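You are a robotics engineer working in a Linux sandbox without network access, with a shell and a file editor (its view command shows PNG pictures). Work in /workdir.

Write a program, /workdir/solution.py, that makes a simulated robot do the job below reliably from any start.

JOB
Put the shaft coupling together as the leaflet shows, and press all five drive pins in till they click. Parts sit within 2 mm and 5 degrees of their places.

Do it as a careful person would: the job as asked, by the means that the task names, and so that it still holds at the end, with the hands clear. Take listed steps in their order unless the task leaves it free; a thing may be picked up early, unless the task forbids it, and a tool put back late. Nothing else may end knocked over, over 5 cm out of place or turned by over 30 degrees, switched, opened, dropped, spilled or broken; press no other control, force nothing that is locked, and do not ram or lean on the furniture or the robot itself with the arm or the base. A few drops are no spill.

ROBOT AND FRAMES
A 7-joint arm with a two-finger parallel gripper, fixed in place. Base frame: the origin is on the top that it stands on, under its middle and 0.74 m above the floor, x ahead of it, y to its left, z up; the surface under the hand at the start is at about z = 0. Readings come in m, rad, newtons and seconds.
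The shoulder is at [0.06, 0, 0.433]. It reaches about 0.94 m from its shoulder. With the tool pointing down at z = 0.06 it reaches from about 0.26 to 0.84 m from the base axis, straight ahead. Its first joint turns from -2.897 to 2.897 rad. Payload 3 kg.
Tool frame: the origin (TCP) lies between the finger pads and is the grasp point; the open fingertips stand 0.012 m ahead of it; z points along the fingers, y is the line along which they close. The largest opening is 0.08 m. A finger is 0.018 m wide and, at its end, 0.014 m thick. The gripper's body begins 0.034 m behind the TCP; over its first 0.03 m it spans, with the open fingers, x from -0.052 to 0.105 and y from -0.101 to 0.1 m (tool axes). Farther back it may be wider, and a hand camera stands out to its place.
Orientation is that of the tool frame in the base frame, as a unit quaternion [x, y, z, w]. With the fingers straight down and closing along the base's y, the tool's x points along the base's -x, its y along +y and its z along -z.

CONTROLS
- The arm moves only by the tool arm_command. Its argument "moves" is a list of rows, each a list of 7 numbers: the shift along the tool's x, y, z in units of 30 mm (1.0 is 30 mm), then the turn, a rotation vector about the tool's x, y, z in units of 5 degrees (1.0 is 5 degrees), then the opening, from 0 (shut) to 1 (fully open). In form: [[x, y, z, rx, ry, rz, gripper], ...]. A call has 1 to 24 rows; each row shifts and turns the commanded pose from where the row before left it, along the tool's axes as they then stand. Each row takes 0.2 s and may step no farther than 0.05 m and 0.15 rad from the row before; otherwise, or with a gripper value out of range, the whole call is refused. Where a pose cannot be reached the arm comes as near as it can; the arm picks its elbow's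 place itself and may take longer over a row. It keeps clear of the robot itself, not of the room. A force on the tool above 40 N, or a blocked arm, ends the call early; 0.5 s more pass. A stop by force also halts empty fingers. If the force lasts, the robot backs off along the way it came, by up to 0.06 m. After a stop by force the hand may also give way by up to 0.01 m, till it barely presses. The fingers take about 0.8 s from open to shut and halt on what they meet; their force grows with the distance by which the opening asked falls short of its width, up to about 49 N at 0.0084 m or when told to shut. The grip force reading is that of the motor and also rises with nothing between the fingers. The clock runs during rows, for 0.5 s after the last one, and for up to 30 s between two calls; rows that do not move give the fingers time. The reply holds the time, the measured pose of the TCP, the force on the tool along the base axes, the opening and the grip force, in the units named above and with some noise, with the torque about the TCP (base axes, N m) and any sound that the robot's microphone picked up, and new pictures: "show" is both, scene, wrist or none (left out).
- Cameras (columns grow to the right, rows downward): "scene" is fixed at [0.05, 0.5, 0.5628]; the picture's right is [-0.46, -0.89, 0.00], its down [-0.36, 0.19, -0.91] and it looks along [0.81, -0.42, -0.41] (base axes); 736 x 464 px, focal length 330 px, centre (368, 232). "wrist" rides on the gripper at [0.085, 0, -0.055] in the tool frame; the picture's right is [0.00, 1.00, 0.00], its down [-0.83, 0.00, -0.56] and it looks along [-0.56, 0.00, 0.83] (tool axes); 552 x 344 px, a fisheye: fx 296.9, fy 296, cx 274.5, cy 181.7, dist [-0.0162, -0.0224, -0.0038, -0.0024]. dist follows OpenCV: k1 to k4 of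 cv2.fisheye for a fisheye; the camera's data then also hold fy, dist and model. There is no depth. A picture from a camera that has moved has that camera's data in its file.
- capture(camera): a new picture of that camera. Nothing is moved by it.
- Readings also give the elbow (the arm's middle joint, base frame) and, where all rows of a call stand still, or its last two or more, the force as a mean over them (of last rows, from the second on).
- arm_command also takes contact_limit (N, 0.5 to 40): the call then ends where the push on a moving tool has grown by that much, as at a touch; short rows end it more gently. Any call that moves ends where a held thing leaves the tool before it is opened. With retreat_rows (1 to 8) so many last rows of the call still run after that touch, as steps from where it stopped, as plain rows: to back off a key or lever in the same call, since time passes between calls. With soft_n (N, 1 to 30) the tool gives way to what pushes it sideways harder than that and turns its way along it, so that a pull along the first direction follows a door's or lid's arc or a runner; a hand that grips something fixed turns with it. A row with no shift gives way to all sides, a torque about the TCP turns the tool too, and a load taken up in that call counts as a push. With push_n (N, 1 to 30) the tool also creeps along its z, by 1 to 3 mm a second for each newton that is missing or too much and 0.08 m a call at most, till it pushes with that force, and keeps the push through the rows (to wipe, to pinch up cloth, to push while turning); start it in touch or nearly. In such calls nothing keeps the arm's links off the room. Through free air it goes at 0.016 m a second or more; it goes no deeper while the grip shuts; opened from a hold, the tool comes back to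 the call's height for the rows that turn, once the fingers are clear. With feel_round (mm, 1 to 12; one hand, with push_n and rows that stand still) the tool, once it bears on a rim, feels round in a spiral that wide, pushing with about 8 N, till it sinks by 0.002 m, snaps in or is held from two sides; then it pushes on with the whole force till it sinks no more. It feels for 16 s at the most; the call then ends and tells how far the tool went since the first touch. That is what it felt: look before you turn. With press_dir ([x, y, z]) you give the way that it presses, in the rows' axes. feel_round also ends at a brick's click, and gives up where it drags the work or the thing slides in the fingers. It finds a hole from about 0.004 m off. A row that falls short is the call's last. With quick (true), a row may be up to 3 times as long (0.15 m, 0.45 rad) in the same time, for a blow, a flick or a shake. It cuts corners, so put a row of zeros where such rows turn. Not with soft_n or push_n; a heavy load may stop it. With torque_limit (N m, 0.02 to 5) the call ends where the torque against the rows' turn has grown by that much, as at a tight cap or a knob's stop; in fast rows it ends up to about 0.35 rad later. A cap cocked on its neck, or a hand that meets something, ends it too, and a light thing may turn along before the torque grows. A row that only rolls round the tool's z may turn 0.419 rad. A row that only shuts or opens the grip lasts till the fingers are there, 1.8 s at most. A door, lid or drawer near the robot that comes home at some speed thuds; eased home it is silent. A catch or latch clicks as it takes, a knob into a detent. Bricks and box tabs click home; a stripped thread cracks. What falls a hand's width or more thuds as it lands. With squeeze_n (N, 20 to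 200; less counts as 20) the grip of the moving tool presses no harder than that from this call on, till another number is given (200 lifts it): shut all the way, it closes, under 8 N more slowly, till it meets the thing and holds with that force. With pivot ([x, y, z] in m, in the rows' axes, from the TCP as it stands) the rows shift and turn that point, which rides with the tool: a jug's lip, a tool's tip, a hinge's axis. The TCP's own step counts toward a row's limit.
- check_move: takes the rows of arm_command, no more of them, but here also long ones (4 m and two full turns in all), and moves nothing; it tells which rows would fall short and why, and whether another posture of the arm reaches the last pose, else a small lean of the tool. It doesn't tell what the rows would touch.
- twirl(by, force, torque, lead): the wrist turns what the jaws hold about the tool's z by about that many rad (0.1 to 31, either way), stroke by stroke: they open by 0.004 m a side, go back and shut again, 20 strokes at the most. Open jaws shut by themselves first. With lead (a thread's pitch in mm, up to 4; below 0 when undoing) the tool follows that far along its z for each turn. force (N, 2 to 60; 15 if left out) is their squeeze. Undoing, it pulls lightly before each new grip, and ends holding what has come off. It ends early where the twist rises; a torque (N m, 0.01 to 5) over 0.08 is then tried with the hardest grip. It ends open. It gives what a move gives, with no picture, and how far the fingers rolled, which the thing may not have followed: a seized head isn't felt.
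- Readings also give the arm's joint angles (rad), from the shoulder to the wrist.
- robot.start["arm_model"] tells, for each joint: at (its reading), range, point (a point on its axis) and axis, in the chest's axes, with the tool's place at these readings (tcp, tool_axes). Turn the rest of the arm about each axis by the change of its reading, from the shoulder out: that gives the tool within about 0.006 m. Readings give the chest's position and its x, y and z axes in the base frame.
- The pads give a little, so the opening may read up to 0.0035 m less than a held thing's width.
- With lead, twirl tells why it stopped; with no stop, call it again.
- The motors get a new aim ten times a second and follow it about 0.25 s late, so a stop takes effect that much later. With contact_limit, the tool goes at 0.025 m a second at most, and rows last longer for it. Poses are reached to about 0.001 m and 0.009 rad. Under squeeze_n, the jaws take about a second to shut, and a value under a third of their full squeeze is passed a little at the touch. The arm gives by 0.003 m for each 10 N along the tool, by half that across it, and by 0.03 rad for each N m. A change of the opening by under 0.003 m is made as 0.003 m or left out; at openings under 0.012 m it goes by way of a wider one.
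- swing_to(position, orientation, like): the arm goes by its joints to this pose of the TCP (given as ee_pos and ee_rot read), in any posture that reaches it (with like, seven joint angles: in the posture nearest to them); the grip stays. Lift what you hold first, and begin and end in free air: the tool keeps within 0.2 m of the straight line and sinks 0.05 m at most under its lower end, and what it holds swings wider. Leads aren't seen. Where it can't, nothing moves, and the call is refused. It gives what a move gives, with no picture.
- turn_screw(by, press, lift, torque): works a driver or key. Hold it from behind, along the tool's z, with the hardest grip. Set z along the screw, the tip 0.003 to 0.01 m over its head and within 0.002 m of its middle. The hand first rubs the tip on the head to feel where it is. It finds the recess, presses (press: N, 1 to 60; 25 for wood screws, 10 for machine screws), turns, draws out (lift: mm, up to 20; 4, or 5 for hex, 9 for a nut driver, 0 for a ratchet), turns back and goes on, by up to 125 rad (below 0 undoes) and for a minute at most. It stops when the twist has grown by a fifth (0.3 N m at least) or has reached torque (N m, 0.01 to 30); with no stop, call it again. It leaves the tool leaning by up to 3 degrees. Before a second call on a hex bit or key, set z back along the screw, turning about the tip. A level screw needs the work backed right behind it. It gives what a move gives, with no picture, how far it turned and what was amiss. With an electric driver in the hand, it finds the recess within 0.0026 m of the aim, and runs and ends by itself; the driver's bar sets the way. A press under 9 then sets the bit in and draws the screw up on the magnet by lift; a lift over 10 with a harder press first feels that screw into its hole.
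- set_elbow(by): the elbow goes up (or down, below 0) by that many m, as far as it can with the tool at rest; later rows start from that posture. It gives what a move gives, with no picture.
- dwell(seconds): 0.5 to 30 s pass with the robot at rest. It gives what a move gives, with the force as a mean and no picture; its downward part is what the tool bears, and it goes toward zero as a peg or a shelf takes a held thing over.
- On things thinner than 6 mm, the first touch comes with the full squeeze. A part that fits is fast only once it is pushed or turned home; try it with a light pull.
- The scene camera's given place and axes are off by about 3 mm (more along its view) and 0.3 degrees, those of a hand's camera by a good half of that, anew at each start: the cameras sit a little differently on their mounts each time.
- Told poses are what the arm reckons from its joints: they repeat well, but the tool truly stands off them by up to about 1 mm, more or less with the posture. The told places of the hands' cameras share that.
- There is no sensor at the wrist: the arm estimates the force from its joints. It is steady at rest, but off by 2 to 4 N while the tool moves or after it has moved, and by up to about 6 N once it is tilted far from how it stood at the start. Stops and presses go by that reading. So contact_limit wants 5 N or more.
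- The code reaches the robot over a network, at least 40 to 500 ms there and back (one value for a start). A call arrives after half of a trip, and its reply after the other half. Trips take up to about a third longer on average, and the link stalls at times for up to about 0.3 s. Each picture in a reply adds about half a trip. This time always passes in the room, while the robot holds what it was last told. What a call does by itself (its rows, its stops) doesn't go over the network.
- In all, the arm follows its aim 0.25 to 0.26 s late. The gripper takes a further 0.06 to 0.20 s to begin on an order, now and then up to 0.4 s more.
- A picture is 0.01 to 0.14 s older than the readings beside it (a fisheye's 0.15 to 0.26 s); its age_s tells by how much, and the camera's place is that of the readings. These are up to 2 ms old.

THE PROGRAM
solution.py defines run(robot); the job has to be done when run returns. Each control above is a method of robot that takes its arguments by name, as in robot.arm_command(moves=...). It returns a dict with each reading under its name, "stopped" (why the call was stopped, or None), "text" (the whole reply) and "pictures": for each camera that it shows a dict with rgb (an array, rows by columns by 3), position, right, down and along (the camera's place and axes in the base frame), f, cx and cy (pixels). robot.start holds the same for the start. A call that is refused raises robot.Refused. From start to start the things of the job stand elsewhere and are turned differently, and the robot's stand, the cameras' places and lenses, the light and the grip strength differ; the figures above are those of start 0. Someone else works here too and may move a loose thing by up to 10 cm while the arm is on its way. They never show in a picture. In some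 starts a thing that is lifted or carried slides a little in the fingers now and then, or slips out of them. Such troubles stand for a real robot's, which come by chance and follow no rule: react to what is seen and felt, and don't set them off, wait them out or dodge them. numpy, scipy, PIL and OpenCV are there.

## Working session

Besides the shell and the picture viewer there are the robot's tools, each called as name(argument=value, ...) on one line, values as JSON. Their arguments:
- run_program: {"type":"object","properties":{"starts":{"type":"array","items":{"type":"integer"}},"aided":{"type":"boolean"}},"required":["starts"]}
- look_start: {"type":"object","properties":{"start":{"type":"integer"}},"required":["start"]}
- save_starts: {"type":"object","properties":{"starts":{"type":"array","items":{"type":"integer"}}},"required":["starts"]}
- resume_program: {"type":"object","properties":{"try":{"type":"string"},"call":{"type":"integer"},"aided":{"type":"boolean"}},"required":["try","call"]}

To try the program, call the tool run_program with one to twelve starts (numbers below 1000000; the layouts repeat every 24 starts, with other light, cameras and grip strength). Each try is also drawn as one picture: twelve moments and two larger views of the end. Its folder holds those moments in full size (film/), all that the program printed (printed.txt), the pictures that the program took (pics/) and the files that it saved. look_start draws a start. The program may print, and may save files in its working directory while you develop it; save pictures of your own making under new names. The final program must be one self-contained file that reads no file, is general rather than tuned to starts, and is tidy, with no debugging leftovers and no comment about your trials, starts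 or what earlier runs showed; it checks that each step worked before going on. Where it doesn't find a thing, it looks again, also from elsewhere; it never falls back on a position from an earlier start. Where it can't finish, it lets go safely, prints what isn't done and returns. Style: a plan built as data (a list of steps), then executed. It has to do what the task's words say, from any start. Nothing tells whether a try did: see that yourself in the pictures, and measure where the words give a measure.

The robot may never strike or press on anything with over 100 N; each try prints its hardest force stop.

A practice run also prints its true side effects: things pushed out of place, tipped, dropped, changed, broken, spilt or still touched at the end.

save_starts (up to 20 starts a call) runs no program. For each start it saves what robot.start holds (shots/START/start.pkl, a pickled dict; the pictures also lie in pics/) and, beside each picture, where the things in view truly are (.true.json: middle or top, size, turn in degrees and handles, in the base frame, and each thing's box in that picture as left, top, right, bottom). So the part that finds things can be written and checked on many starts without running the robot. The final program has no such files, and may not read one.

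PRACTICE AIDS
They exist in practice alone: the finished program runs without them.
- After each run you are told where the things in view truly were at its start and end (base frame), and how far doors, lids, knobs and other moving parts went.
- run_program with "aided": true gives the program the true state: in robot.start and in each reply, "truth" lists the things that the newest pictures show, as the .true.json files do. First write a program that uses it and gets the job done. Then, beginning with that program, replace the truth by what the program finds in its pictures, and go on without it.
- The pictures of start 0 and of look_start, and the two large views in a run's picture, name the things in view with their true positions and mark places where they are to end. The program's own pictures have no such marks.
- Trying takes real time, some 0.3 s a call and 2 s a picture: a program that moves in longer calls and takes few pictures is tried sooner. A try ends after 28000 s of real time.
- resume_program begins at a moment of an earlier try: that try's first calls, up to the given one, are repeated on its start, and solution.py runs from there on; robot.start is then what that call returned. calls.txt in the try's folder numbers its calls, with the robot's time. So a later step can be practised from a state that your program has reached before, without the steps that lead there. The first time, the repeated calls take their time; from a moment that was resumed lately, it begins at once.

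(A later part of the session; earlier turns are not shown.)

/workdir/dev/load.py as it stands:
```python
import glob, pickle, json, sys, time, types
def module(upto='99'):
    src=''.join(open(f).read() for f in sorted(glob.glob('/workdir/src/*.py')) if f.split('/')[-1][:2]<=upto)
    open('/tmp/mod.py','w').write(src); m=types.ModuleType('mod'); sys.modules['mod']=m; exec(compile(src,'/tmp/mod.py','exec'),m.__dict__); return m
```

View /workdir/runs/053_start155/film.png

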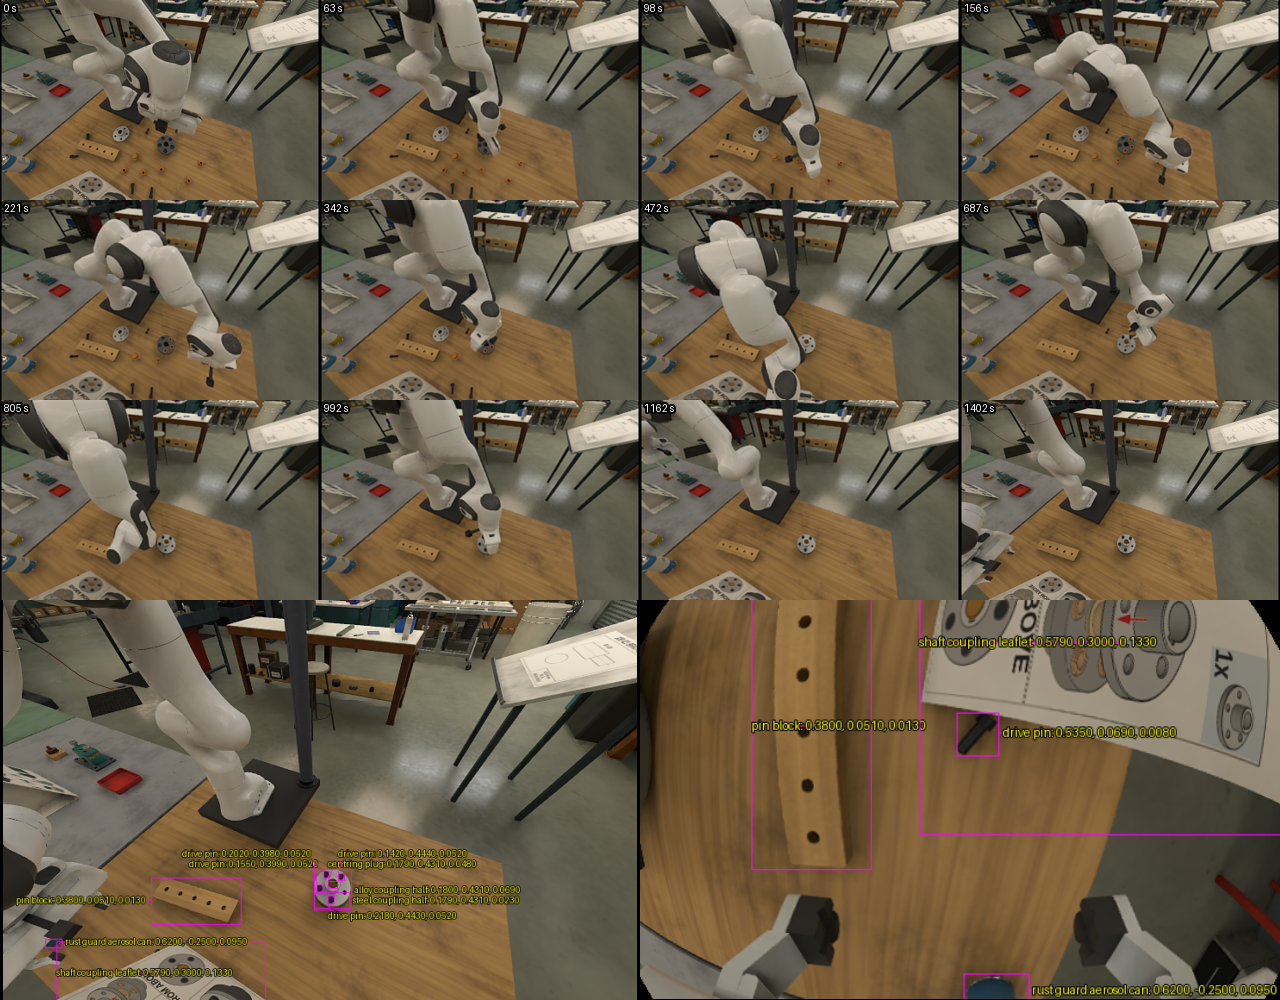

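```bash
cd /workdir; cat src/60_plan.py
```

```text
# ---------------------------------------------------------------------------------------------
# The map of the bench, and the room that the arm has on it
# ---------------------------------------------------------------------------------------------

def spheres(centres, radius):
    centres = np.reshape(centres, (-1, 3))
    return np.column_stack([centres, np.full(len(centres), radius)])


def finger_spheres(opening):
    finger = np.vstack([lattice([-0.009, 0, 0.009], [0.0, 0.007, 0.014], [0.012, 0.001]),
                        lattice([-0.011, 0.011], [0.002, 0.014, 0.026], [-0.011, -0.024])]) + [0, opening / 2, 0]
    return spheres(np.vstack([finger, finger * [1, -1, 1]]), 0.0015)


HAND_SPHERES = np.vstack([
    spheres(lattice([-0.009, 0.009], np.linspace(-0.091, 0.091, 13), [-0.043]), 0.012),     # the gripper's body
    spheres(lattice([0], np.linspace(-0.080, 0.080, 9), [-0.064]), 0.027),
    spheres(lattice([0], np.linspace(-0.076, 0.076, 7), [-0.088]), 0.032),
    spheres(lattice([-0.043], [-0.008, 0.008], [-0.049, -0.067]), 0.0145),                  # the box on its back
    spheres([[0.040, 0, -0.084], [0.060, 0, -0.074]], 0.014), spheres([0.090, 0, -0.060], 0.023),   # the camera
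    spheres(lattice([0], [-0.058, 0.058], [-0.128]), 0.045), spheres([0, 0, -0.125], 0.052),        # the wrist
    spheres(lattice([0], [0], [-0.17, -0.22]), 0.06)])
ROBOT_BODY = [(shift(), STAND),
              (shift(0.06), Shape(drums=[(0.085, 0.1, 0.3, None), (0.13, 0.3, 0.5, None)])),
              (shift(-0.16, 0.19), Shape(drums=[(0.03, 0.0, 0.7, None)]))]


def overhang(*excesses):
    """Signed distance to a block, from the amounts by which points exceed it in perpendicular directions."""
    return np.sqrt(sum(np.maximum(e, 0) ** 2 for e in excesses)) + np.minimum(np.maximum.reduce(excesses), 0)


def distance_to(shape, points):
    x, y, z = np.moveaxis(points, -1, 0)
    aside = np.hypot(x, y)
    parts = [overhang(aside - radius, np.maximum(z0 - z, z - z1)) for radius, z0, z1, _ in shape.drums]
    parts += [overhang(*np.moveaxis(np.maximum(low - points, points - high), -1, 0)) for low, high in shape.boxes]
    return np.minimum.reduce(parts)


def distance_to_leaflet(points):
    x, y, z = np.moveaxis(points, -1, 0)
    front, back = np.arctan2(LEAFLET_RUN, LEAFLET_HEIGHT), np.arctan2(LEAFLET_DEPTH - LEAFLET_RUN, LEAFLET_HEIGHT)
    section = np.maximum.reduce([z * np.sin(front) - x * np.cos(front), z - LEAFLET_HEIGHT,
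                                 z * np.sin(back) + (x - LEAFLET_DEPTH) * np.cos(back)])
    return overhang(section, np.abs(y) - LEAFLET_HALF_WIDTH) - 0.003


@dataclass
class Bench:
    """What is known to be on the bench."""
    things: list = field(default_factory=list)
    leaflet: np.ndarray = None      # its pose
    posts: np.ndarray = field(default_factory=lambda: np.zeros((0, 3)))     # stand-ins for anything else
    inland: np.ndarray = None       # map of the distance from the bench's edge

    def all(self, kind):
        return [thing for thing in self.things if thing.kind == kind]

    def but(self, thing):
        return [other for other in self.things if other is not thing]

    def plus(self, thing):
        """The bench as it would be with one more thing."""
        return replace(self, things=self.things + [thing])

    def riders(self, thing):
        """The thing and all that it carries."""
        return [thing] + [rider for other in self.things if other.host is thing for rider in self.riders(other)]

    def relocate(self, thing, pose):
        """Note a thing's new pose; what it rests on and what it carries have moved with it."""
        motion = pose @ inverse(thing.pose)
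        while thing.host is not None:
            thing = thing.host
        for rider in self.riders(thing):
            rider.pose = motion @ rider.pose

    def distance(self, points, skip=None):
        """From each point to the nearest thing other than the bench top; exact up to 0.15."""
        flat = points.reshape(-1, 3)
        nearest = np.full(len(flat), 0.15)
        for pose, shape in ROBOT_BODY:
            nearest = np.minimum(nearest, distance_to(shape, flat - pose[:3, 3]))
        if self.leaflet is not None:
            nearest = np.minimum(nearest, distance_to_leaflet(apply(inverse(self.leaflet), flat)))
        for thing in self.but(skip):
            near = np.abs(flat - thing.middle).max(1) < (0.29 if thing.kind == "block" else 0.21)
            local = apply(inverse(thing.pose), flat[near])
            nearest[near] = np.minimum(nearest[near], distance_to(thing.shape, local))
        for x, y, height in self.posts:
            near = (np.abs(flat[:, 0] - x) < 0.16) & (np.abs(flat[:, 1] - y) < 0.16)
            aside = np.hypot(flat[near, 0] - x, flat[near, 1] - y)
            nearest[near] = np.minimum(nearest[near], overhang(aside - 0.015, flat[near, 2] - height))
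        return nearest.reshape(points.shape[:-1])

    def room(self, tools, body, skip=None):
        """For each tool pose, how far a body of spheres that rides on it stays off things and off the bench top."""
        centres = apply(tools, body[..., :3])
        return (self.distance(centres, skip) - body[..., 3]).min(-1), (centres[..., 2] - body[..., 3]).min(-1)

    def free_spots(self, near, count):
        """Roomy places (x, y) in easy reach, those near the given point first."""
        places = np.vstack([ring(radius, 0.01, 72, centre=(0.06, 0)) for radius in np.arange(0.40, 0.67, 0.04)])
        places = places[(map_lookup(self.inland, places[:, :2]) > 0.10) & (np.abs(heading(places) - 0.4) < 1.4)]
        room = self.distance(places)
        merit = np.where(room > 0.05, np.minimum(room, 0.13) - 0.08 * np.linalg.norm(places - near, axis=1), -np.inf)
        chosen = []
        while len(chosen) < count and merit.max(initial=-np.inf) > -np.inf:
            chosen.append(places[merit.argmax()])
            merit[np.linalg.norm(places - chosen[-1], axis=1) < 0.09] = -np.inf
        return [place[:2] for place in chosen]


# ---------------------------------------------------------------------------------------------
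# Planning grips, postures and ways
# ---------------------------------------------------------------------------------------------

@dataclass
class Handling:
    count: int
    width: float            # between the pads
    finger_z: float         # lowest point of the fingers above a standing part's origin
    grip_z: float           # where along its axis a lying part is gripped
    short: float = 0.0025   # how far short of its way in it may be let go, if it binds
    aside: float = 0.0      # how far the held part is kept to the side so that the camera sees past it


HANDLING = {
    "bush": Handling(5, 0.022, 0.011, 0.022),
    "plug": Handling(1, 0.028, 0.025, 0.040, short=0.012),
    "alloy": Handling(1, 0.046, 0.021, 0.0, short=0.007, aside=0.047),
    "pin": Handling(5, 0.018, 0.030, 0.0375),
}
FREE_LIFT = 0.014   # straight up from the bench or the mouth of a hole
HUB_LIFT = 0.032    # the same beside the alloy half's hub
HOVER = 0.045       # and from there back along the tool
RUN_UP = 0.13       # how far beside the coupling the alloy half gets to the height at which it clears the plug
SKIM = 0.0018       # between the fingers and the bench, when they grip low
DRAG = 0.05         # how far a thing is dragged to get it into the open
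SHOVE, SHOVE_OPENING = 0.04, 0.03   # how far the coupling is pushed to get it off a thing, and the jaws for that
PIN_LOOSE, PIN_HOME = 0.0020, -0.0195    # height of a pin's tip in the alloy half's frame
TILTS = np.array([0, 15, -15, 30, -25, 45]) * DEG
RARE_TILTS = np.array([7, -7, 20, -20, 25, -30, 37]) * DEG
PLAYS = [(0.0, 0.010), (0.7, 0.005), (0.8, 0.020)]     # cost, and by how much the open jaws are wider than the thing
SPINS = turn(2, np.arange(0, 360, 10) * DEG)


@dataclass(eq=False)
class Slot:
    """A place for a part: a hole or spigot of a host, or a spot on the bench."""
    local: np.ndarray   # the part's pose there, in the host's frame
    host: Thing = None
    hole: int = None
    depth: float = 0.0  # the way from the mouth to the seat
    lift: float = FREE_LIFT     # and from the mouth straight up, till the part is clear of the host

    @property
    def pose(self):
        return self.local if self.host is None else self.host.pose @ self.local

    @property
    def lying(self):
        return self.local[2, 2] < 0.7


@dataclass
class Stance:
    """A tool pose to work at, reached by way of a hovering pose and one straight above it."""
    work: np.ndarray
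    lift: float
    joints: np.ndarray  # when hovering
    cost: float
    index: int          # among the poses that were rated

    @property
    def hover(self):
        return hovering(self.work, self.lift)


@dataclass
class Grip:
    pose: np.ndarray    # of the tool, in the thing's frame
    width: float        # of the thing between the pads
    play: float = 0.010  # by which the open jaws are wider than that

    @property
    def opening(self):
        return self.width + self.play


@dataclass
class Transfer:
    thing: Thing
    grip: Grip
    pick: Stance
    slot: Slot
    spin: np.ndarray    # of the thing about its axis, in the slot
    place: Stance
    cost: float


def hovering(work, lift):
    return shift(z=lift) @ work @ shift(z=-HOVER)


def viewpoint(work, lift, aside):
    """Where the camera sees the slot past the held part: hovering, or no higher than lifted and to the side."""
    if not aside:
        return hovering(work, lift)
    x, y = work[..., 0, 0], work[..., 1, 0]
    return shift(-aside * x / (x * x + y * y), -aside * y / (x * x + y * y), lift) @ work


def entry(slot, grip):
    """How far the part can be led into the slot before the fingers come too near to the host."""
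    return np.clip(apply(grip.pose, finger_spheres(0.02)[:, :3])[:, 2].min() - 0.0025, 0.0, slot.depth)


def release_pose(slot, spin, grip):
    return shift(z=slot.depth - entry(slot, grip)) @ slot.pose @ spin @ grip.pose


def load_spheres(thing, grip):
    return spheres(apply(inverse(grip.pose), thing.shape.skin()), 0.002)


def lying_grip(thing, station, yaw, tilt, aside=0.0, roll=0.0):
    """The tool's pose in a lying thing's frame, over a station on its axis, with the fingers just off the bench."""
    x, y = (thing.pose[i, 3] + station * thing.pose[i, 2] for i in (0, 1))
    height = thing.floor + SKIM + finger_drop(tilt) + 0.024 * np.abs(roll)
    return inverse(thing.pose) @ spot(x, y, thing.yaw + yaw, height) @ shift(aside) @ turn(0, roll) @ pointing(tilt)


def standing_grips(thing):
    """Grips with which the thing can be stood up, as (cost, grip)."""
    handling = HANDLING[thing.kind]
    if thing.lying:
        return [(cost, Grip(lying_grip(thing, handling.grip_z, np.pi, tilt * DEG), handling.width))
                for cost, tilt in ((0.0, 45), (0.5, 35))]
    holds = [(0.0, 0.0, TILTS), (2.0, 0.0, RARE_TILTS), (2.8, 0.003, np.append(TILTS, RARE_TILTS))]
    play = min(0.010 + 0.045 * np.hypot(*thing.pose[:2, 2]), FULL_OPENING - handling.width)    # more if it leans
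    return [(cost + lean_cost(tilt),
             Grip(shift(z=handling.finger_z + higher + finger_drop(tilt)) @ pointing(tilt), handling.width, play))
            for cost, higher, tilts in holds for tilt in tilts]


def shifting_holds(thing):
    """Families of grips that only take a lying thing out of a tight corner, as (width, costs, tool poses).

    They go across the thing or onto its ends; where they are askew, the closing jaws turn it straight.
    """
    def either_way(values):
        return np.union1d(values, np.negative(values))

    shape, handling = thing.shape, HANDLING[thing.kind]
    across = [(0.0, handling.width, [min(handling.grip_z, shape.length - 0.005)], 0.0, [0.0], [0, 8])]
    if thing.kind == "pin":
        across.append((0.3, 2 * shape.drums[0][0], [0.019, 0.008], 0.0, [0.0], [0, 8]))
    ends = [(0.4, shape.length, [shape.length / 2], np.pi / 2, [0.0, 0.004, 0.0075], [0])] * (thing.kind != "plug")
    for holds, extra, skews, tilt_step in ((across + ends, 0.0, [0, 12], 7.5), (ends, 1.2, [0, 6, 12], 2.5),
                                           (across, 1.2, [6, 20, 30, 40], 7.5)):
        for cost, width, stations, yaw, asides, rolls in holds:
            station, aside, roll, skew, flip, tilt = np.array(list(product(
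                stations, either_way(asides), either_way(rolls) * DEG, either_way(skews) * DEG, (0.0, np.pi),
                np.arange(-22.5, 46, tilt_step) * DEG))).T
            yield (width, cost + extra + lean_cost(tilt) + 50 * np.abs(aside) + 5 * np.abs(roll) + 3 * np.abs(skew),
                   lying_grip(thing, station, yaw + flip + skew, tilt, aside, roll))


def lean_cost(tilt):
    return np.maximum(1.2 * tilt, -1.8 * tilt)


class Planner:
    def __init__(self, bench, arm):
        self.bench, self.arm, self.kinematics = bench, arm, Kinematics(arm.robot.start)
        self.barred = []    # tool poses that the robot turned out not to reach
        self.refused = []   # swings that it wouldn't make, as pairs of postures

    def forearm_room(self, joints):
        _, points, axes = self.kinematics.forward(joints)
        wrist, elbow = points[:, 5], points[:, 3]
        along = [wrist + share * (elbow - wrist) for share in np.linspace(0, 1, 5)]
        centres = np.stack([centre + side * 0.045 * axes[:, 5] for centre in along for side in (-1, 1)], 1)
        return np.minimum(self.bench.distance(centres), centres[..., 2]).min(1) - 0.07

    def postures(self, works, hovers):
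        """The best posture at each hovering pose from which the work pose is in reach, and its cost."""
        guesses, goals = self.kinematics.guesses(works)
        low, reached = self.kinematics.solve(goals, guesses, relax=24)
        high, cost = low.copy(), np.full(len(low), np.inf)
        if reached.any():
            high[reached], followed = self.kinematics.solve(np.repeat(hovers, 5, 0)[reached], low[reached])
            both = np.stack([low[reached], high[reached]])
            room = self.forearm_room(both.reshape(-1, 7)).reshape(2, -1).min(0)
            strain = (3 * np.maximum(0.45 - self.kinematics.slack(both), 0).sum(-1) + 0.7 * np.abs(both[..., 2])
                      + 0.2 * np.abs(both[..., 4]) + 3 * np.maximum(1.0 - both[..., 3], 0)).max(0)
            smooth = followed & (np.abs(both[0] - both[1]).max(1) < 0.7) & (both[..., 3].min(0) > 0.45)
            cost[reached] = np.where(smooth & (room > 0), strain + ramp(room, 0.04, 0.0), np.inf)
        best = cost.reshape(-1, 5).argmin(1) + 5 * np.arange(len(works))
        return high[best], cost[best]

    def stances(self, works, lift, opening, skip=None, load=None, aside=0.0, extra=0.0):
        """Those of the work poses that can be reached without touching anything, the best first."""
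        lifted = shift(z=lift) @ works
        fingers = self.bench.room(np.stack([works, lifted]), finger_spheres(opening), skip)[0].min(0)
        clear = fingers > -0.001
        for pose in self.barred:
            distance, angle = gap(works, pose)
            clear &= (distance > 0.01) | (angle > 12 * DEG)
        kept = np.flatnonzero(clear)
        cost = (extra + 1.5 * ramp(fingers, 0.007, -0.001) ** 2)[kept]
        path = np.stack([works, lifted, hovering(works, lift)] + [viewpoint(works, lift, aside)] * (aside > 0))[:, kept]
        hand, height = (room.min(0) for room in self.bench.room(path, HAND_SPHERES, skip))
        cost += 1.5 * ramp(hand, 0.03, 0.0) + 4 * ramp(hand, 0.003, -0.003)
        cost[(hand < -0.003) | (height < 0.002)] = np.inf
        if load is not None:
            slant = np.concatenate([np.linspace(path[1], end, 8) for end in path[2:]])
            room = self.bench.room(slant, load, skip)[0]
            cost[room.min(0) < np.clip(room[0] - 0.001, -0.003, 0.002)] = np.inf
        ranked = np.argsort(cost)[:min((cost < np.inf).sum(), 720)]
        for first in range(0, len(ranked), 120):
            batch = ranked[first:first + 120]
            joints, strain = self.postures(path[0, batch], path[2, batch])
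            stances = [Stance(works[index], lift, posture, total, index)
                       for index, posture, total in zip(kept[batch], joints, cost[batch] + strain) if total < np.inf]
            if stances:
                return sorted(stances, key=lambda stance: stance.cost)
        return []

    def shifting_grips(self, thing):
        """The few best grips for taking a lying thing to another spot, as (cost, grip)."""
        rated = []
        for (width, costs, poses), (extra, play) in product(shifting_holds(thing), PLAYS):
            if not rated or min(option[0] for option in rated) > extra + costs.min() + 0.4:
                straddles = distance_to(thing.shape, apply(poses, finger_spheres(width + play)[:, :3])).min(1) > 0.0005
                costs, poses = costs[straddles] + extra, poses[straddles]
                stances = self.stances(thing.pose @ poses, FREE_LIFT, width + play, thing, extra=costs)
                rated += [(s.cost, costs[s.index], Grip(poses[s.index], width, play)) for s in stances[:3]]
        return [option[1:] for option in sorted(rated, key=lambda option: option[0])[:3]]

    def picks(self, thing, grip):
        """Stances for taking the thing with this grip, from any side if it stands."""
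        works = thing.pose @ (SPINS[:1] if thing.lying else SPINS) @ grip.pose
        lift, extra = thing.slot.depth + thing.slot.lift if thing.slot else FREE_LIFT, 0.0
        if thing.kind == "alloy" and thing.floor:   # the fingers come down past its leaning hub
            way = inverse(thing.pose) @ shift(z=np.linspace(0, 0.024, 5))[:, None] @ works
            room = distance_to(thing.shape, apply(way, finger_spheres(grip.opening)[:, :3])).min((0, 2))
            lift, extra = FREE_LIFT + SPIGOT, np.where(room > 0.002, 0.0, np.inf)
        return self.stances(works, lift, grip.opening, thing, load_spheres(thing, grip), extra=extra)

    def awkwardness(self, thing):
        """The least cost of lifting the thing from where it is."""
        def least(grips):
            return min((style + pick.cost for style, grip in grips for pick in self.picks(thing, grip)), default=np.inf)

        plain = least(standing_grips(thing))
        return min(plain, least(self.shifting_grips(thing))) if thing.lying and plain > 3.0 else plain

    def drag(self, thing):
        """How to drag a thing out of a corner or into reach: (stance in the open, pose to grip at, opening)."""
        skin, rated = apply(thing.pose, thing.shape.skin()), []
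        body, heights = skin, [SKIM] + [HANDLING[thing.kind].finger_z] * (not thing.lying and not thing.on_its_head)
        if thing.kind == "alloy":   # by its hub
            body, heights = apply(thing.pose, Shape(thing.shape.drums[1:]).skin()), heights[1:]
        tilt, short, height = lattice(np.array([45, 37, 30, 15]) * DEG, [0.0, 0.005, 0.009, 0.012], heights).T
        for length, yaw in product((DRAG, DRAG / 2), np.arange(0, 360, 10) * DEG):
            frame = spot(*thing.middle[:2], yaw, thing.floor)
            opening = min(2 * np.abs(apply(inverse(frame), body)[:, 1]).max() + 0.008, FULL_OPENING)
            back = short + np.linspace(0, length, 5)[:, None]
            way = frame @ shift(-back, 0, height + finger_drop(tilt)) @ pointing(tilt)
            room = self.bench.room(way, np.vstack([finger_spheres(opening), HAND_SPHERES]), thing)[0].min(0)
            freed = self.bench.distance(skin - length * frame[:3, 0], thing).min()
            if freed > 0.005 and room.max() > 0:
                costs = (60 * (short - length) + 20 * opening + 2 * ramp(room, 0.005, 0.0) + 2 * ramp(freed, 0.04, 0.0)
                         + self.postures(way[0], way[-1])[1])
                stances = self.stances(way[-1], FREE_LIFT, opening, thing, extra=np.where(room > 0, costs, np.inf))
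                rated += [(stance, way[0, stance.index], opening) for stance in stances[:1]]
        if not rated:
            raise Setback(f"no way to get hold of the {thing.kind}")
        return min(rated, key=lambda option: option[0].cost)

    def shove(self, steel, thing):
        """How to push the coupling by its rim off a thing under its flange: (stance, last pose, displacement)."""
        riders, rated = self.bench.riders(steel), []
        rest = replace(self.bench, things=[other for other in self.bench.things if other not in riders])
        tilt, body = np.array([10, 20, 30, 40]) * DEG, np.vstack([finger_spheres(SHOVE_OPENING), HAND_SPHERES])
        for swerve in np.array([0, 20, -20, 40, -40, 60, -60]) * DEG:
            frame = spot(*steel.pose[:2, 3], heading(steel.middle - thing.middle) + swerve)
            step = shift(*SHOVE * frame[:3, 0])
            touching = frame @ shift(-0.064 - 0.008 * np.sin(tilt), 0, 0.029 + finger_drop(tilt)) @ pointing(tilt)
            skin = apply(step @ steel.pose, steel.shape.skin())
            if rest.distance(skin, thing).min() < 0.005 or map_lookup(rest.inland, skin[:, :2]).min() < 0.02:
                continue
            ends = step @ touching
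            extra = np.where(rest.room(ends, body)[0] > 0.002, self.postures(ends, touching)[1], np.inf)
            stances = self.stances(shift(*-0.012 * frame[:3, 0]) @ touching, 0.04, SHOVE_OPENING, extra=extra)
            later = replace(rest, things=rest.things + [replace(rider, pose=step @ rider.pose) for rider in riders])
            rated += [(stance.cost + min(Planner(later, self.arm).awkwardness(thing), 20.0) + 2 * abs(swerve),
                       stance, ends[stance.index], step) for stance in stances[:1]]
            if rated and rated[-1][0] < 5.0:
                break
        if not rated:
            raise Setback(f"no way to push the coupling off the {thing.kind}")
        return min(rated, key=lambda option: option[0])[1:]

    def places(self, thing, grip, slots):
        """Stances for setting the thing, so gripped, into slots of one kind, as (stance, slot, spin)."""
        if not slots:
            return []
        options, way_in = list(product(slots, SPINS[:1] if slots[0].lying else SPINS)), entry(slots[0], grip)
        works = shift(z=slots[0].depth - way_in) @ np.array([slot.pose @ spin for slot, spin in options]) @ grip.pose
        stances = self.stances(works, way_in + slots[0].lift, grip.opening, thing, load_spheres(thing, grip),
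                               HANDLING[thing.kind].aside if slots[0].host else 0.0)
        return [(stance, *options[stance.index]) for stance in stances]

    def transfer(self, things, slots):
        """The best way to take one of the things straight to one of the slots, or None."""
        best, known = None, {}
        grips = [(style, thing, grip) for thing in things if slots
                 for style, grip in (self.shifting_grips(thing) if slots[0].lying else standing_grips(thing))]
        for style, thing, grip in sorted(grips, key=lambda option: option[0]):
            picks = self.picks(thing, grip) if best is None or style + 0.5 < best.cost else []
            key = np.round(grip.pose, 3).tobytes()
            if picks and key not in known:
                known[key] = self.places(thing, grip, slots)[:48]
            for pick, (place, slot, spin) in product(picks, known.get(key, [])):
                if thing.kind == "alloy" and slot.host and place.index != pick.index:
                    continue    # keyed: it has to arrive turned as the slot is
                cost = (style + pick.cost + place.cost + 0.03 * np.abs(pick.joints - self.arm.joints).sum()
                        + 0.08 * np.abs(place.joints - pick.joints).sum())
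                if best is None or cost < best.cost:
                    side = SPINS[pick.index]
                    best = Transfer(thing, replace(grip, pose=side @ grip.pose), pick, slot, spin @ inverse(side),
                                    place, cost)
        return best

    def run_up(self, stance, thing, grip):
        """Where to start a level glide to the stance, best on the hand's side of it: (offset, posture), or None."""
        bearings = heading(self.arm.tool[:3, 3] - stance.work[:3, 3]) + np.array([0, 25, -25, 50, -50, 80, -80]) * DEG
        offsets = shift(RUN_UP * np.cos(bearings), RUN_UP * np.sin(bearings), stance.lift)
        joints, reached = self.kinematics.solve(offsets @ stance.work, np.tile(stance.joints, (len(offsets), 1)))
        way = np.linspace(offsets @ stance.work, viewpoint(stance.work, stance.lift, HANDLING[thing.kind].aside), 10)
        room = self.bench.room(way, np.vstack([HAND_SPHERES, load_spheres(thing, grip)]), thing)[0].min(0)
        usable = (reached & (np.abs(joints - stance.joints).max(1) < 0.8) & (joints[:, 3] > 0.45)
                  & (room > 0.008) & (self.forearm_room(joints) > 0.005))
        return next(zip(offsets[usable], joints[usable]), None)

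    def bench_slots(self, thing, rest):
        """Free spots on the bench for the thing, in this pose of rest."""
        yaws = np.arange(12 if rest[2, 2] < 0.99 else 1) * 30 * DEG
        spots = [spot(x, y, yaw) for x, y in self.bench.free_spots(thing.middle, 5) for yaw in yaws]
        poses = np.reshape(spots, (-1, 4, 4)) @ rest
        roomy = self.bench.distance(apply(poses, thing.shape.skin()), thing).min(-1) > 0.025
        return [Slot(pose) for pose in poses[roomy]]

    def stopovers(self, thing, lying):
        """Spots on the bench from which the thing is easy to take on."""
        slots = self.bench_slots(thing, laid_down(thing.kind) if lying else np.eye(4))
        if lying and slots:
            grip = standing_grips(Thing(thing.kind, slots[0].pose))[0][1]
            picks = self.stances(np.array([slot.pose for slot in slots]) @ grip.pose, FREE_LIFT, grip.opening, thing)
            return [slots[pick.index] for pick in picks if pick.cost < picks[0].cost + 0.6]
        return slots

    def next_transfer(self, things, goals, halfway=()):
        """Straight to a goal if that can be done with ease; else to a better place to go on from."""
        options = [(0.0, self.transfer(things, goals))]

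        def best():
            rated = [(extra + option.cost, option) for extra, option in options if option is not None]
            return min(rated, key=lambda pair: pair[0], default=(np.inf, None))

        if best()[0] > 3.0:
            options.append((2.0, self.transfer([thing for thing in things if thing.lying], list(halfway))))
        for thing, lying in product(things, (False, True)):
            cost, option = best()
            wanted = thing.lying if lying else thing.kind != "pin"
            if wanted and cost > 3.5 and (option is None or option.pick.cost > 1.2):
                options.append((2.5, self.transfer([thing], self.stopovers(thing, lying))))
        return best()[1]

    def way_is_clear(self, start, end, load, skip, margin):
        """Whether a swing keeps the margin; near ends that have less room than that, it has to gain room."""
        if any(np.abs(swing - [start, end]).max() < 0.1 for swing in self.refused):
            return False
        joints = np.linspace(start, end, int(np.abs(end - start).max() / 0.04) + 3)
        tools = self.kinematics.forward(joints)[0]
        body = np.vstack([finger_spheres(self.arm.opening), HAND_SPHERES] + ([] if load is None else [load]))
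        room = np.minimum.reduce([*self.bench.room(tools, body, skip), self.forearm_room(joints)])
        gone = np.append(0, np.cumsum(gap(tools[1:], tools[:-1])[0]))
        near_ends = np.minimum(room[0] + 0.1 * gone, room[-1] + 0.1 * (gone[-1] - gone)) - 0.003
        return bool((room >= np.minimum(near_ends, margin)).all())

    def way(self, end, load=None, skip=None):
        """Postures that lead from the present one to the end, as low as the things on the bench allow."""
        def raised(joints, margin):
            tool = self.kinematics.forward(joints[None])[0][0]
            outward = np.append(tool[:2, 3] - self.kinematics.points[0, :2], 0)
            inward = outward * np.clip(0.52 / np.linalg.norm(outward) - 1, -0.2, 0.8)
            offsets = np.array([rise * UP + pull * inward for rise in (0.06, 0.13, 0.21, 0.30) for pull in (0, 1)])
            vias, reached = self.kinematics.solve(shift(*offsets.T) @ tool, np.tile(joints, (len(offsets), 1)), 6)
            costs = np.linalg.norm(offsets, axis=1) + np.where(reached, 0.1, 0.5)
            return [(0.0, [])] + [(cost, [via]) for cost, via in zip(costs, vias)
                                  if self.way_is_clear(joints, via, load, skip, margin)]

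        start = self.arm.joints
        for margin in (0.025, 0.012, 0.003):
            if self.way_is_clear(start, end, load, skip, margin):
                return [end]
            pairs = product(raised(start, margin), raised(end, margin))
            for (_, out), (_, back) in sorted(pairs, key=lambda pair: pair[0][0] + pair[1][0])[1:]:
                if self.way_is_clear((out or [start])[0], (back or [end])[0], load, skip, margin):
                    return out + back + [end]
        raise Impasse("no clear way there")
```

```bash
cd /workdir; grep -n -i "leaflet" src/*.py | head -30; cat dev/common.py | head -60; tail -40 runs/053_start155/calls.txt | head -50; cat runs/053_start155/printed.txt | head -5
```

```text
src/10_shapes.py:1:"""Assembles the pin-and-bush shaft coupling in the order of its leaflet.
src/10_shapes.py:120:LEAFLET_HALF_WIDTH, LEAFLET_HEIGHT, LEAFLET_RUN, LEAFLET_DEPTH = 0.21, 0.265, 0.150, 0.193
src/10_shapes.py:139:LEAFLET_SKIN = np.array([[x, y * LEAFLET_HALF_WIDTH, z] for y in np.linspace(-1, 1, 9) for x, z in
src/10_shapes.py:140:                         [(0, 0), (LEAFLET_RUN / 2, LEAFLET_HEIGHT / 2), (LEAFLET_RUN, LEAFLET_HEIGHT),
src/10_shapes.py:141:                          (LEAFLET_DEPTH, 0)]])
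src/40_find.py:51:def leaflet_pattern():
src/40_find.py:53:        return np.array([[z * LEAFLET_RUN / LEAFLET_HEIGHT, y, z] for y in ys for z in heights])
src/40_find.py:54:    across, edge = np.linspace(-0.2, 0.2, 13), LEAFLET_HALF_WIDTH
src/40_find.py:57:    return Pattern("leaflet", "pale", np.vstack(inside), "+wood", np.vstack(outside), None, 0.012, 0.5)
src/40_find.py:61:    "leaflet": leaflet_pattern(),
src/40_find.py:180:            skin = LEAFLET_SKIN if pattern.kind == "leaflet" else SHAPES[pattern.kind].skin()
src/60_plan.py:44:def distance_to_leaflet(points):
src/60_plan.py:46:    front, back = np.arctan2(LEAFLET_RUN, LEAFLET_HEIGHT), np.arctan2(LEAFLET_DEPTH - LEAFLET_RUN, LEAFLET_HEIGHT)
src/60_plan.py:47:    section = np.maximum.reduce([z * np.sin(front) - x * np.cos(front), z - LEAFLET_HEIGHT,
src/60_plan.py:48:                                 z * np.sin(back) + (x - LEAFLET_DEPTH) * np.cos(back)])
src/60_plan.py:49:    return overhang(section, np.abs(y) - LEAFLET_HALF_WIDTH) - 0.003
src/60_plan.py:56:    leaflet: np.ndarray = None      # its pose
src/60_plan.py:88:        if self.leaflet is not None:
src/60_plan.py:89:            nearest = np.minimum(nearest, distance_to_leaflet(apply(inverse(self.leaflet), flat)))
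src/70_job.py:148:        bench.leaflet = next(iter(find(PATTERNS["leaflet"])), None)
import sys; sys.path.insert(0,'/workdir/dev')
from load import *
import numpy as np, cv2
np.set_printoptions(precision=2,suppress=True,linewidth=200)
NAMES={'leaflet':'shaft','steel':'steel','alloy':'alloy','block':'pin b','plug':'centr','bush':'buffe','pin':'drive'}
KIND={v:k for k,v in NAMES.items()}
def campose(p):
    C=np.eye(4); C[:3,3]=p['position']; u,_,v=np.linalg.svd(np.array([p['right'],p['down'],p['along']]).T); C[:3,:3]=u@v; return C
def mount(st):
    from scipy.spatial.transform import Rotation
    T=np.eye(4); T[:3,3]=st['ee_pos']; T[:3,:3]=Rotation.from_quat(st['ee_rot']).as_matrix()
    return np.linalg.inv(T)@campose(st['pictures']['wrist'])
def overlay(m,view,things,others=(),scale=3,box=None,col=(0,255,0)):
    im=cv2.resize(view.rgb[...,::-1].copy(),None,fx=scale,fy=scale,interpolation=cv2.INTER_CUBIC); allp=[]
    for t in things:
        e=m.Edges(view,t,[o for o in others if o is not t],3); allp.append(e.pixels)
        for p in e.pixels: cv2.circle(im,tuple(np.round((p+.5)*scale-.5).astype(int).tolist()),0,col,-1)
    if box:
        c=(np.vstack(allp).mean(0)*scale).astype(int) if len(np.vstack(allp)) else np.array(im.shape[1::-1])//2
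        x=np.clip(c[0]-box//2,0,im.shape[1]-box); y=np.clip(c[1]-box//2,0,im.shape[0]-box); im=im[y:y+box,x:x+box]
    return im
def sheet(ims,n,name='pics/a.png'):
    ims=list(ims)
    while len(ims)%n: ims.append(ims[0]*0)
    cv2.imwrite('/workdir/'+name,np.vstack([np.hstack(ims[i:i+n]) for i in range(0,len(ims),n)]))
class FakeRobot:
    class Refused(Exception): pass
def load_job(m,s):
    st,things,leaf,posts,inland=pickle.load(open(f'/workdir/dev/maps/map{s}.pkl','rb')); r=FakeRobot(); r.start=st; j=m.Job(r); b=j.bench
    b.things=[m.Thing(k,p) for k,p in things]; b.leaflet,b.posts,b.inland=leaf,posts,inland; j.steel=b.all('steel')[0]; return j
def draw_map(m,things,leaf,posts,S=520,label=''):
    im=np.full((int(1.0*S),int(1.25*S),3),255,np.uint8); px=lambda p:(int((0.8-p[1])*S),int((1.0-p[0])*S))
    col={'pin':(0,0,0),'bush':(0,100,255),'plug':(0,180,200),'block':(60,140,60),'steel':(90,90,90),'alloy':(190,190,190)}
    for k,pose in things:
        sh=m.SHAPES[k]
        for part in [m.Shape(drums=[d]) for d in sh.drums] or [sh]:
            cv2.fillConvexPoly(im,cv2.convexHull(np.array([px(p) for p in m.apply(pose,part.skin())])),col[k])
    if leaf is not None: cv2.polylines(im,[cv2.convexHull(np.array([px(p) for p in m.apply(leaf,m.LEAFLET_SKIN)]))],True,(255,0,0))
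    for c in posts: cv2.circle(im,px(c),int(.015*S),(0,255-int(c[2]*1000),255),1)
    cv2.polylines(im,[cv2.convexHull(np.array([px(p) for p in m.STAND.skin()]))],True,(0,0,0)); cv2.putText(im,label,(5,20),0,.7,(0,0,0)); im[0]=im[:,0]=0
    return im
class Log:
    def __init__(s,m,run):
        s.m=m; s.L=pickle.load(open(glob.glob(f'/workdir/runs/{run}*/log.pkl')[-1],'rb')); s.pics={e[1]:e for e in s.L if e[0]=='pic'}; s.fits=[e for e in s.L if e[0]=='fit']
        last=s.pics[max(s.pics)]; s.wood,s.mount=last[5],last[6]; s.cache={}
    def view(s,n):
        if n not in s.cache:
            e=s.pics[n]; p=dict(e[2]); p['rgb']=cv2.imdecode(p['rgb'],1); v=s.m.View(p,e[3],e[4],s.wood if e[5] is None else e[5],s.mount); v.truth=p['truth']; s.cache[n]=v
        return s.cache[n]
    def case(s,f,pose=None):
        m=s.m; others=[m.Thing(k,p) for k,p,h in f[5]]; host=[o for o,x in zip(others,f[5]) if x[2]]
        return m.Thing(f[2],f[3] if pose is None else pose,m.Slot(np.eye(4),host[0]) if host else None),[s.view(n) for n in f[4]],others
    def find(s,who,n,kind=None): return [f for f in s.fits if f[1]==who and f[4][-1]==n and kind in(None,f[2])]
def dots(m,view,things,others,scale,box,cols=((0,255,0),(255,0,255))):
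    im=cv2.resize(np.clip(view.rgb[...,::-1]*(110/np.median(view.rgb[...,1])),0,255).astype(np.uint8),None,fx=scale,fy=scale,interpolation=cv2.INTER_CUBIC); allp=[]
    for t,col in zip(things,cols):
        e=m.Edges(view,t,others,3); allp.append(e.pixels)
        for p in e.pixels: cv2.circle(im,tuple(np.round((p+.5)*scale-.5).astype(int).tolist()),1,col,-1)
    a=np.vstack(allp); c=((a.max(0)+a.min(0))/2*scale).astype(int) if len(a) else np.array(im.shape[1::-1])//2
    x=np.clip(c[0]-box//2,0,im.shape[1]-box); y=np.clip(c[1]-box//2,0,im.shape[0]-box); return im[y:y+box,x:x+box]
738 1320.6 s arm_command
739 1323.9 s swing_to
740 1326.1 s swing_to
741 1326.8 s arm_command
742 1329.6 s swing_to
743 1331.1 s arm_command
744 1333.8 s swing_to
745 1335.3 s arm_command
746 1337.4 s swing_to
747 1338.2 s arm_command
748 1340.8 s swing_to
749 1341.5 s arm_command
750 1344.1 s swing_to
751 1344.9 s arm_command
752 1347.4 s swing_to
753 1348.2 s arm_command
754 1352.1 s swing_to
755 1352.9 s arm_command
756 1355.0 s swing_to
757 1355.8 s arm_command
758 1358.8 s swing_to
759 1360.3 s arm_command
760 1363.0 s swing_to
761 1364.6 s arm_command
762 1366.5 s swing_to
763 1367.3 s arm_command
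764 1369.5 s swing_to
765 1370.3 s arm_command
766 1376.2 s swing_to
767 1376.9 s arm_command
768 1379.1 s swing_to
769 1381.1 s swing_to
770 1381.9 s arm_command
771 1390.5 s swing_to
772 1392.6 s swing_to
773 1394.7 s swing_to
774 1396.3 s swing_to
775 1397.0 s arm_command
776 1400.2 s arm_command
777 1402.0 s arm_command
put bush 4 into a pocket: the arm was stopped: stopped in row 4: the held thing left the tool; the commanded pose is now the measured one
put the plug into the bore: the arm was stopped: stopped in row 1: the held thing left the tool; the commanded pose is now the measured one
set pin 2 into its hole: the arm was stopped: the held thing left the tool; the commanded pose is now the measured one
set pin 5 into its hole: no way to get hold of the pin
set pin 5 into its hole: no way to get hold of the pin
```

```bash
cd /workdir; python - <<'EOF'
import cv2,glob,numpy as np
fs=sorted(glob.glob('runs/053_start155/pics/*_wrist.png'))[-12:]
ims=[cv2.putText(cv2.imread(f),f.split('/')[-1][:3],(5,25),0,.8,(0,255,255),2) for f in fs]
ims=[cv2.resize(i,None,fx=.8,fy=.8) for i in ims]
cv2.imwrite('/tmp/m155.png',np.vstack([np.hstack(ims[i:i+3]) for i in range(0,12,3)]))
EOF
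```

```text
(no output)
```

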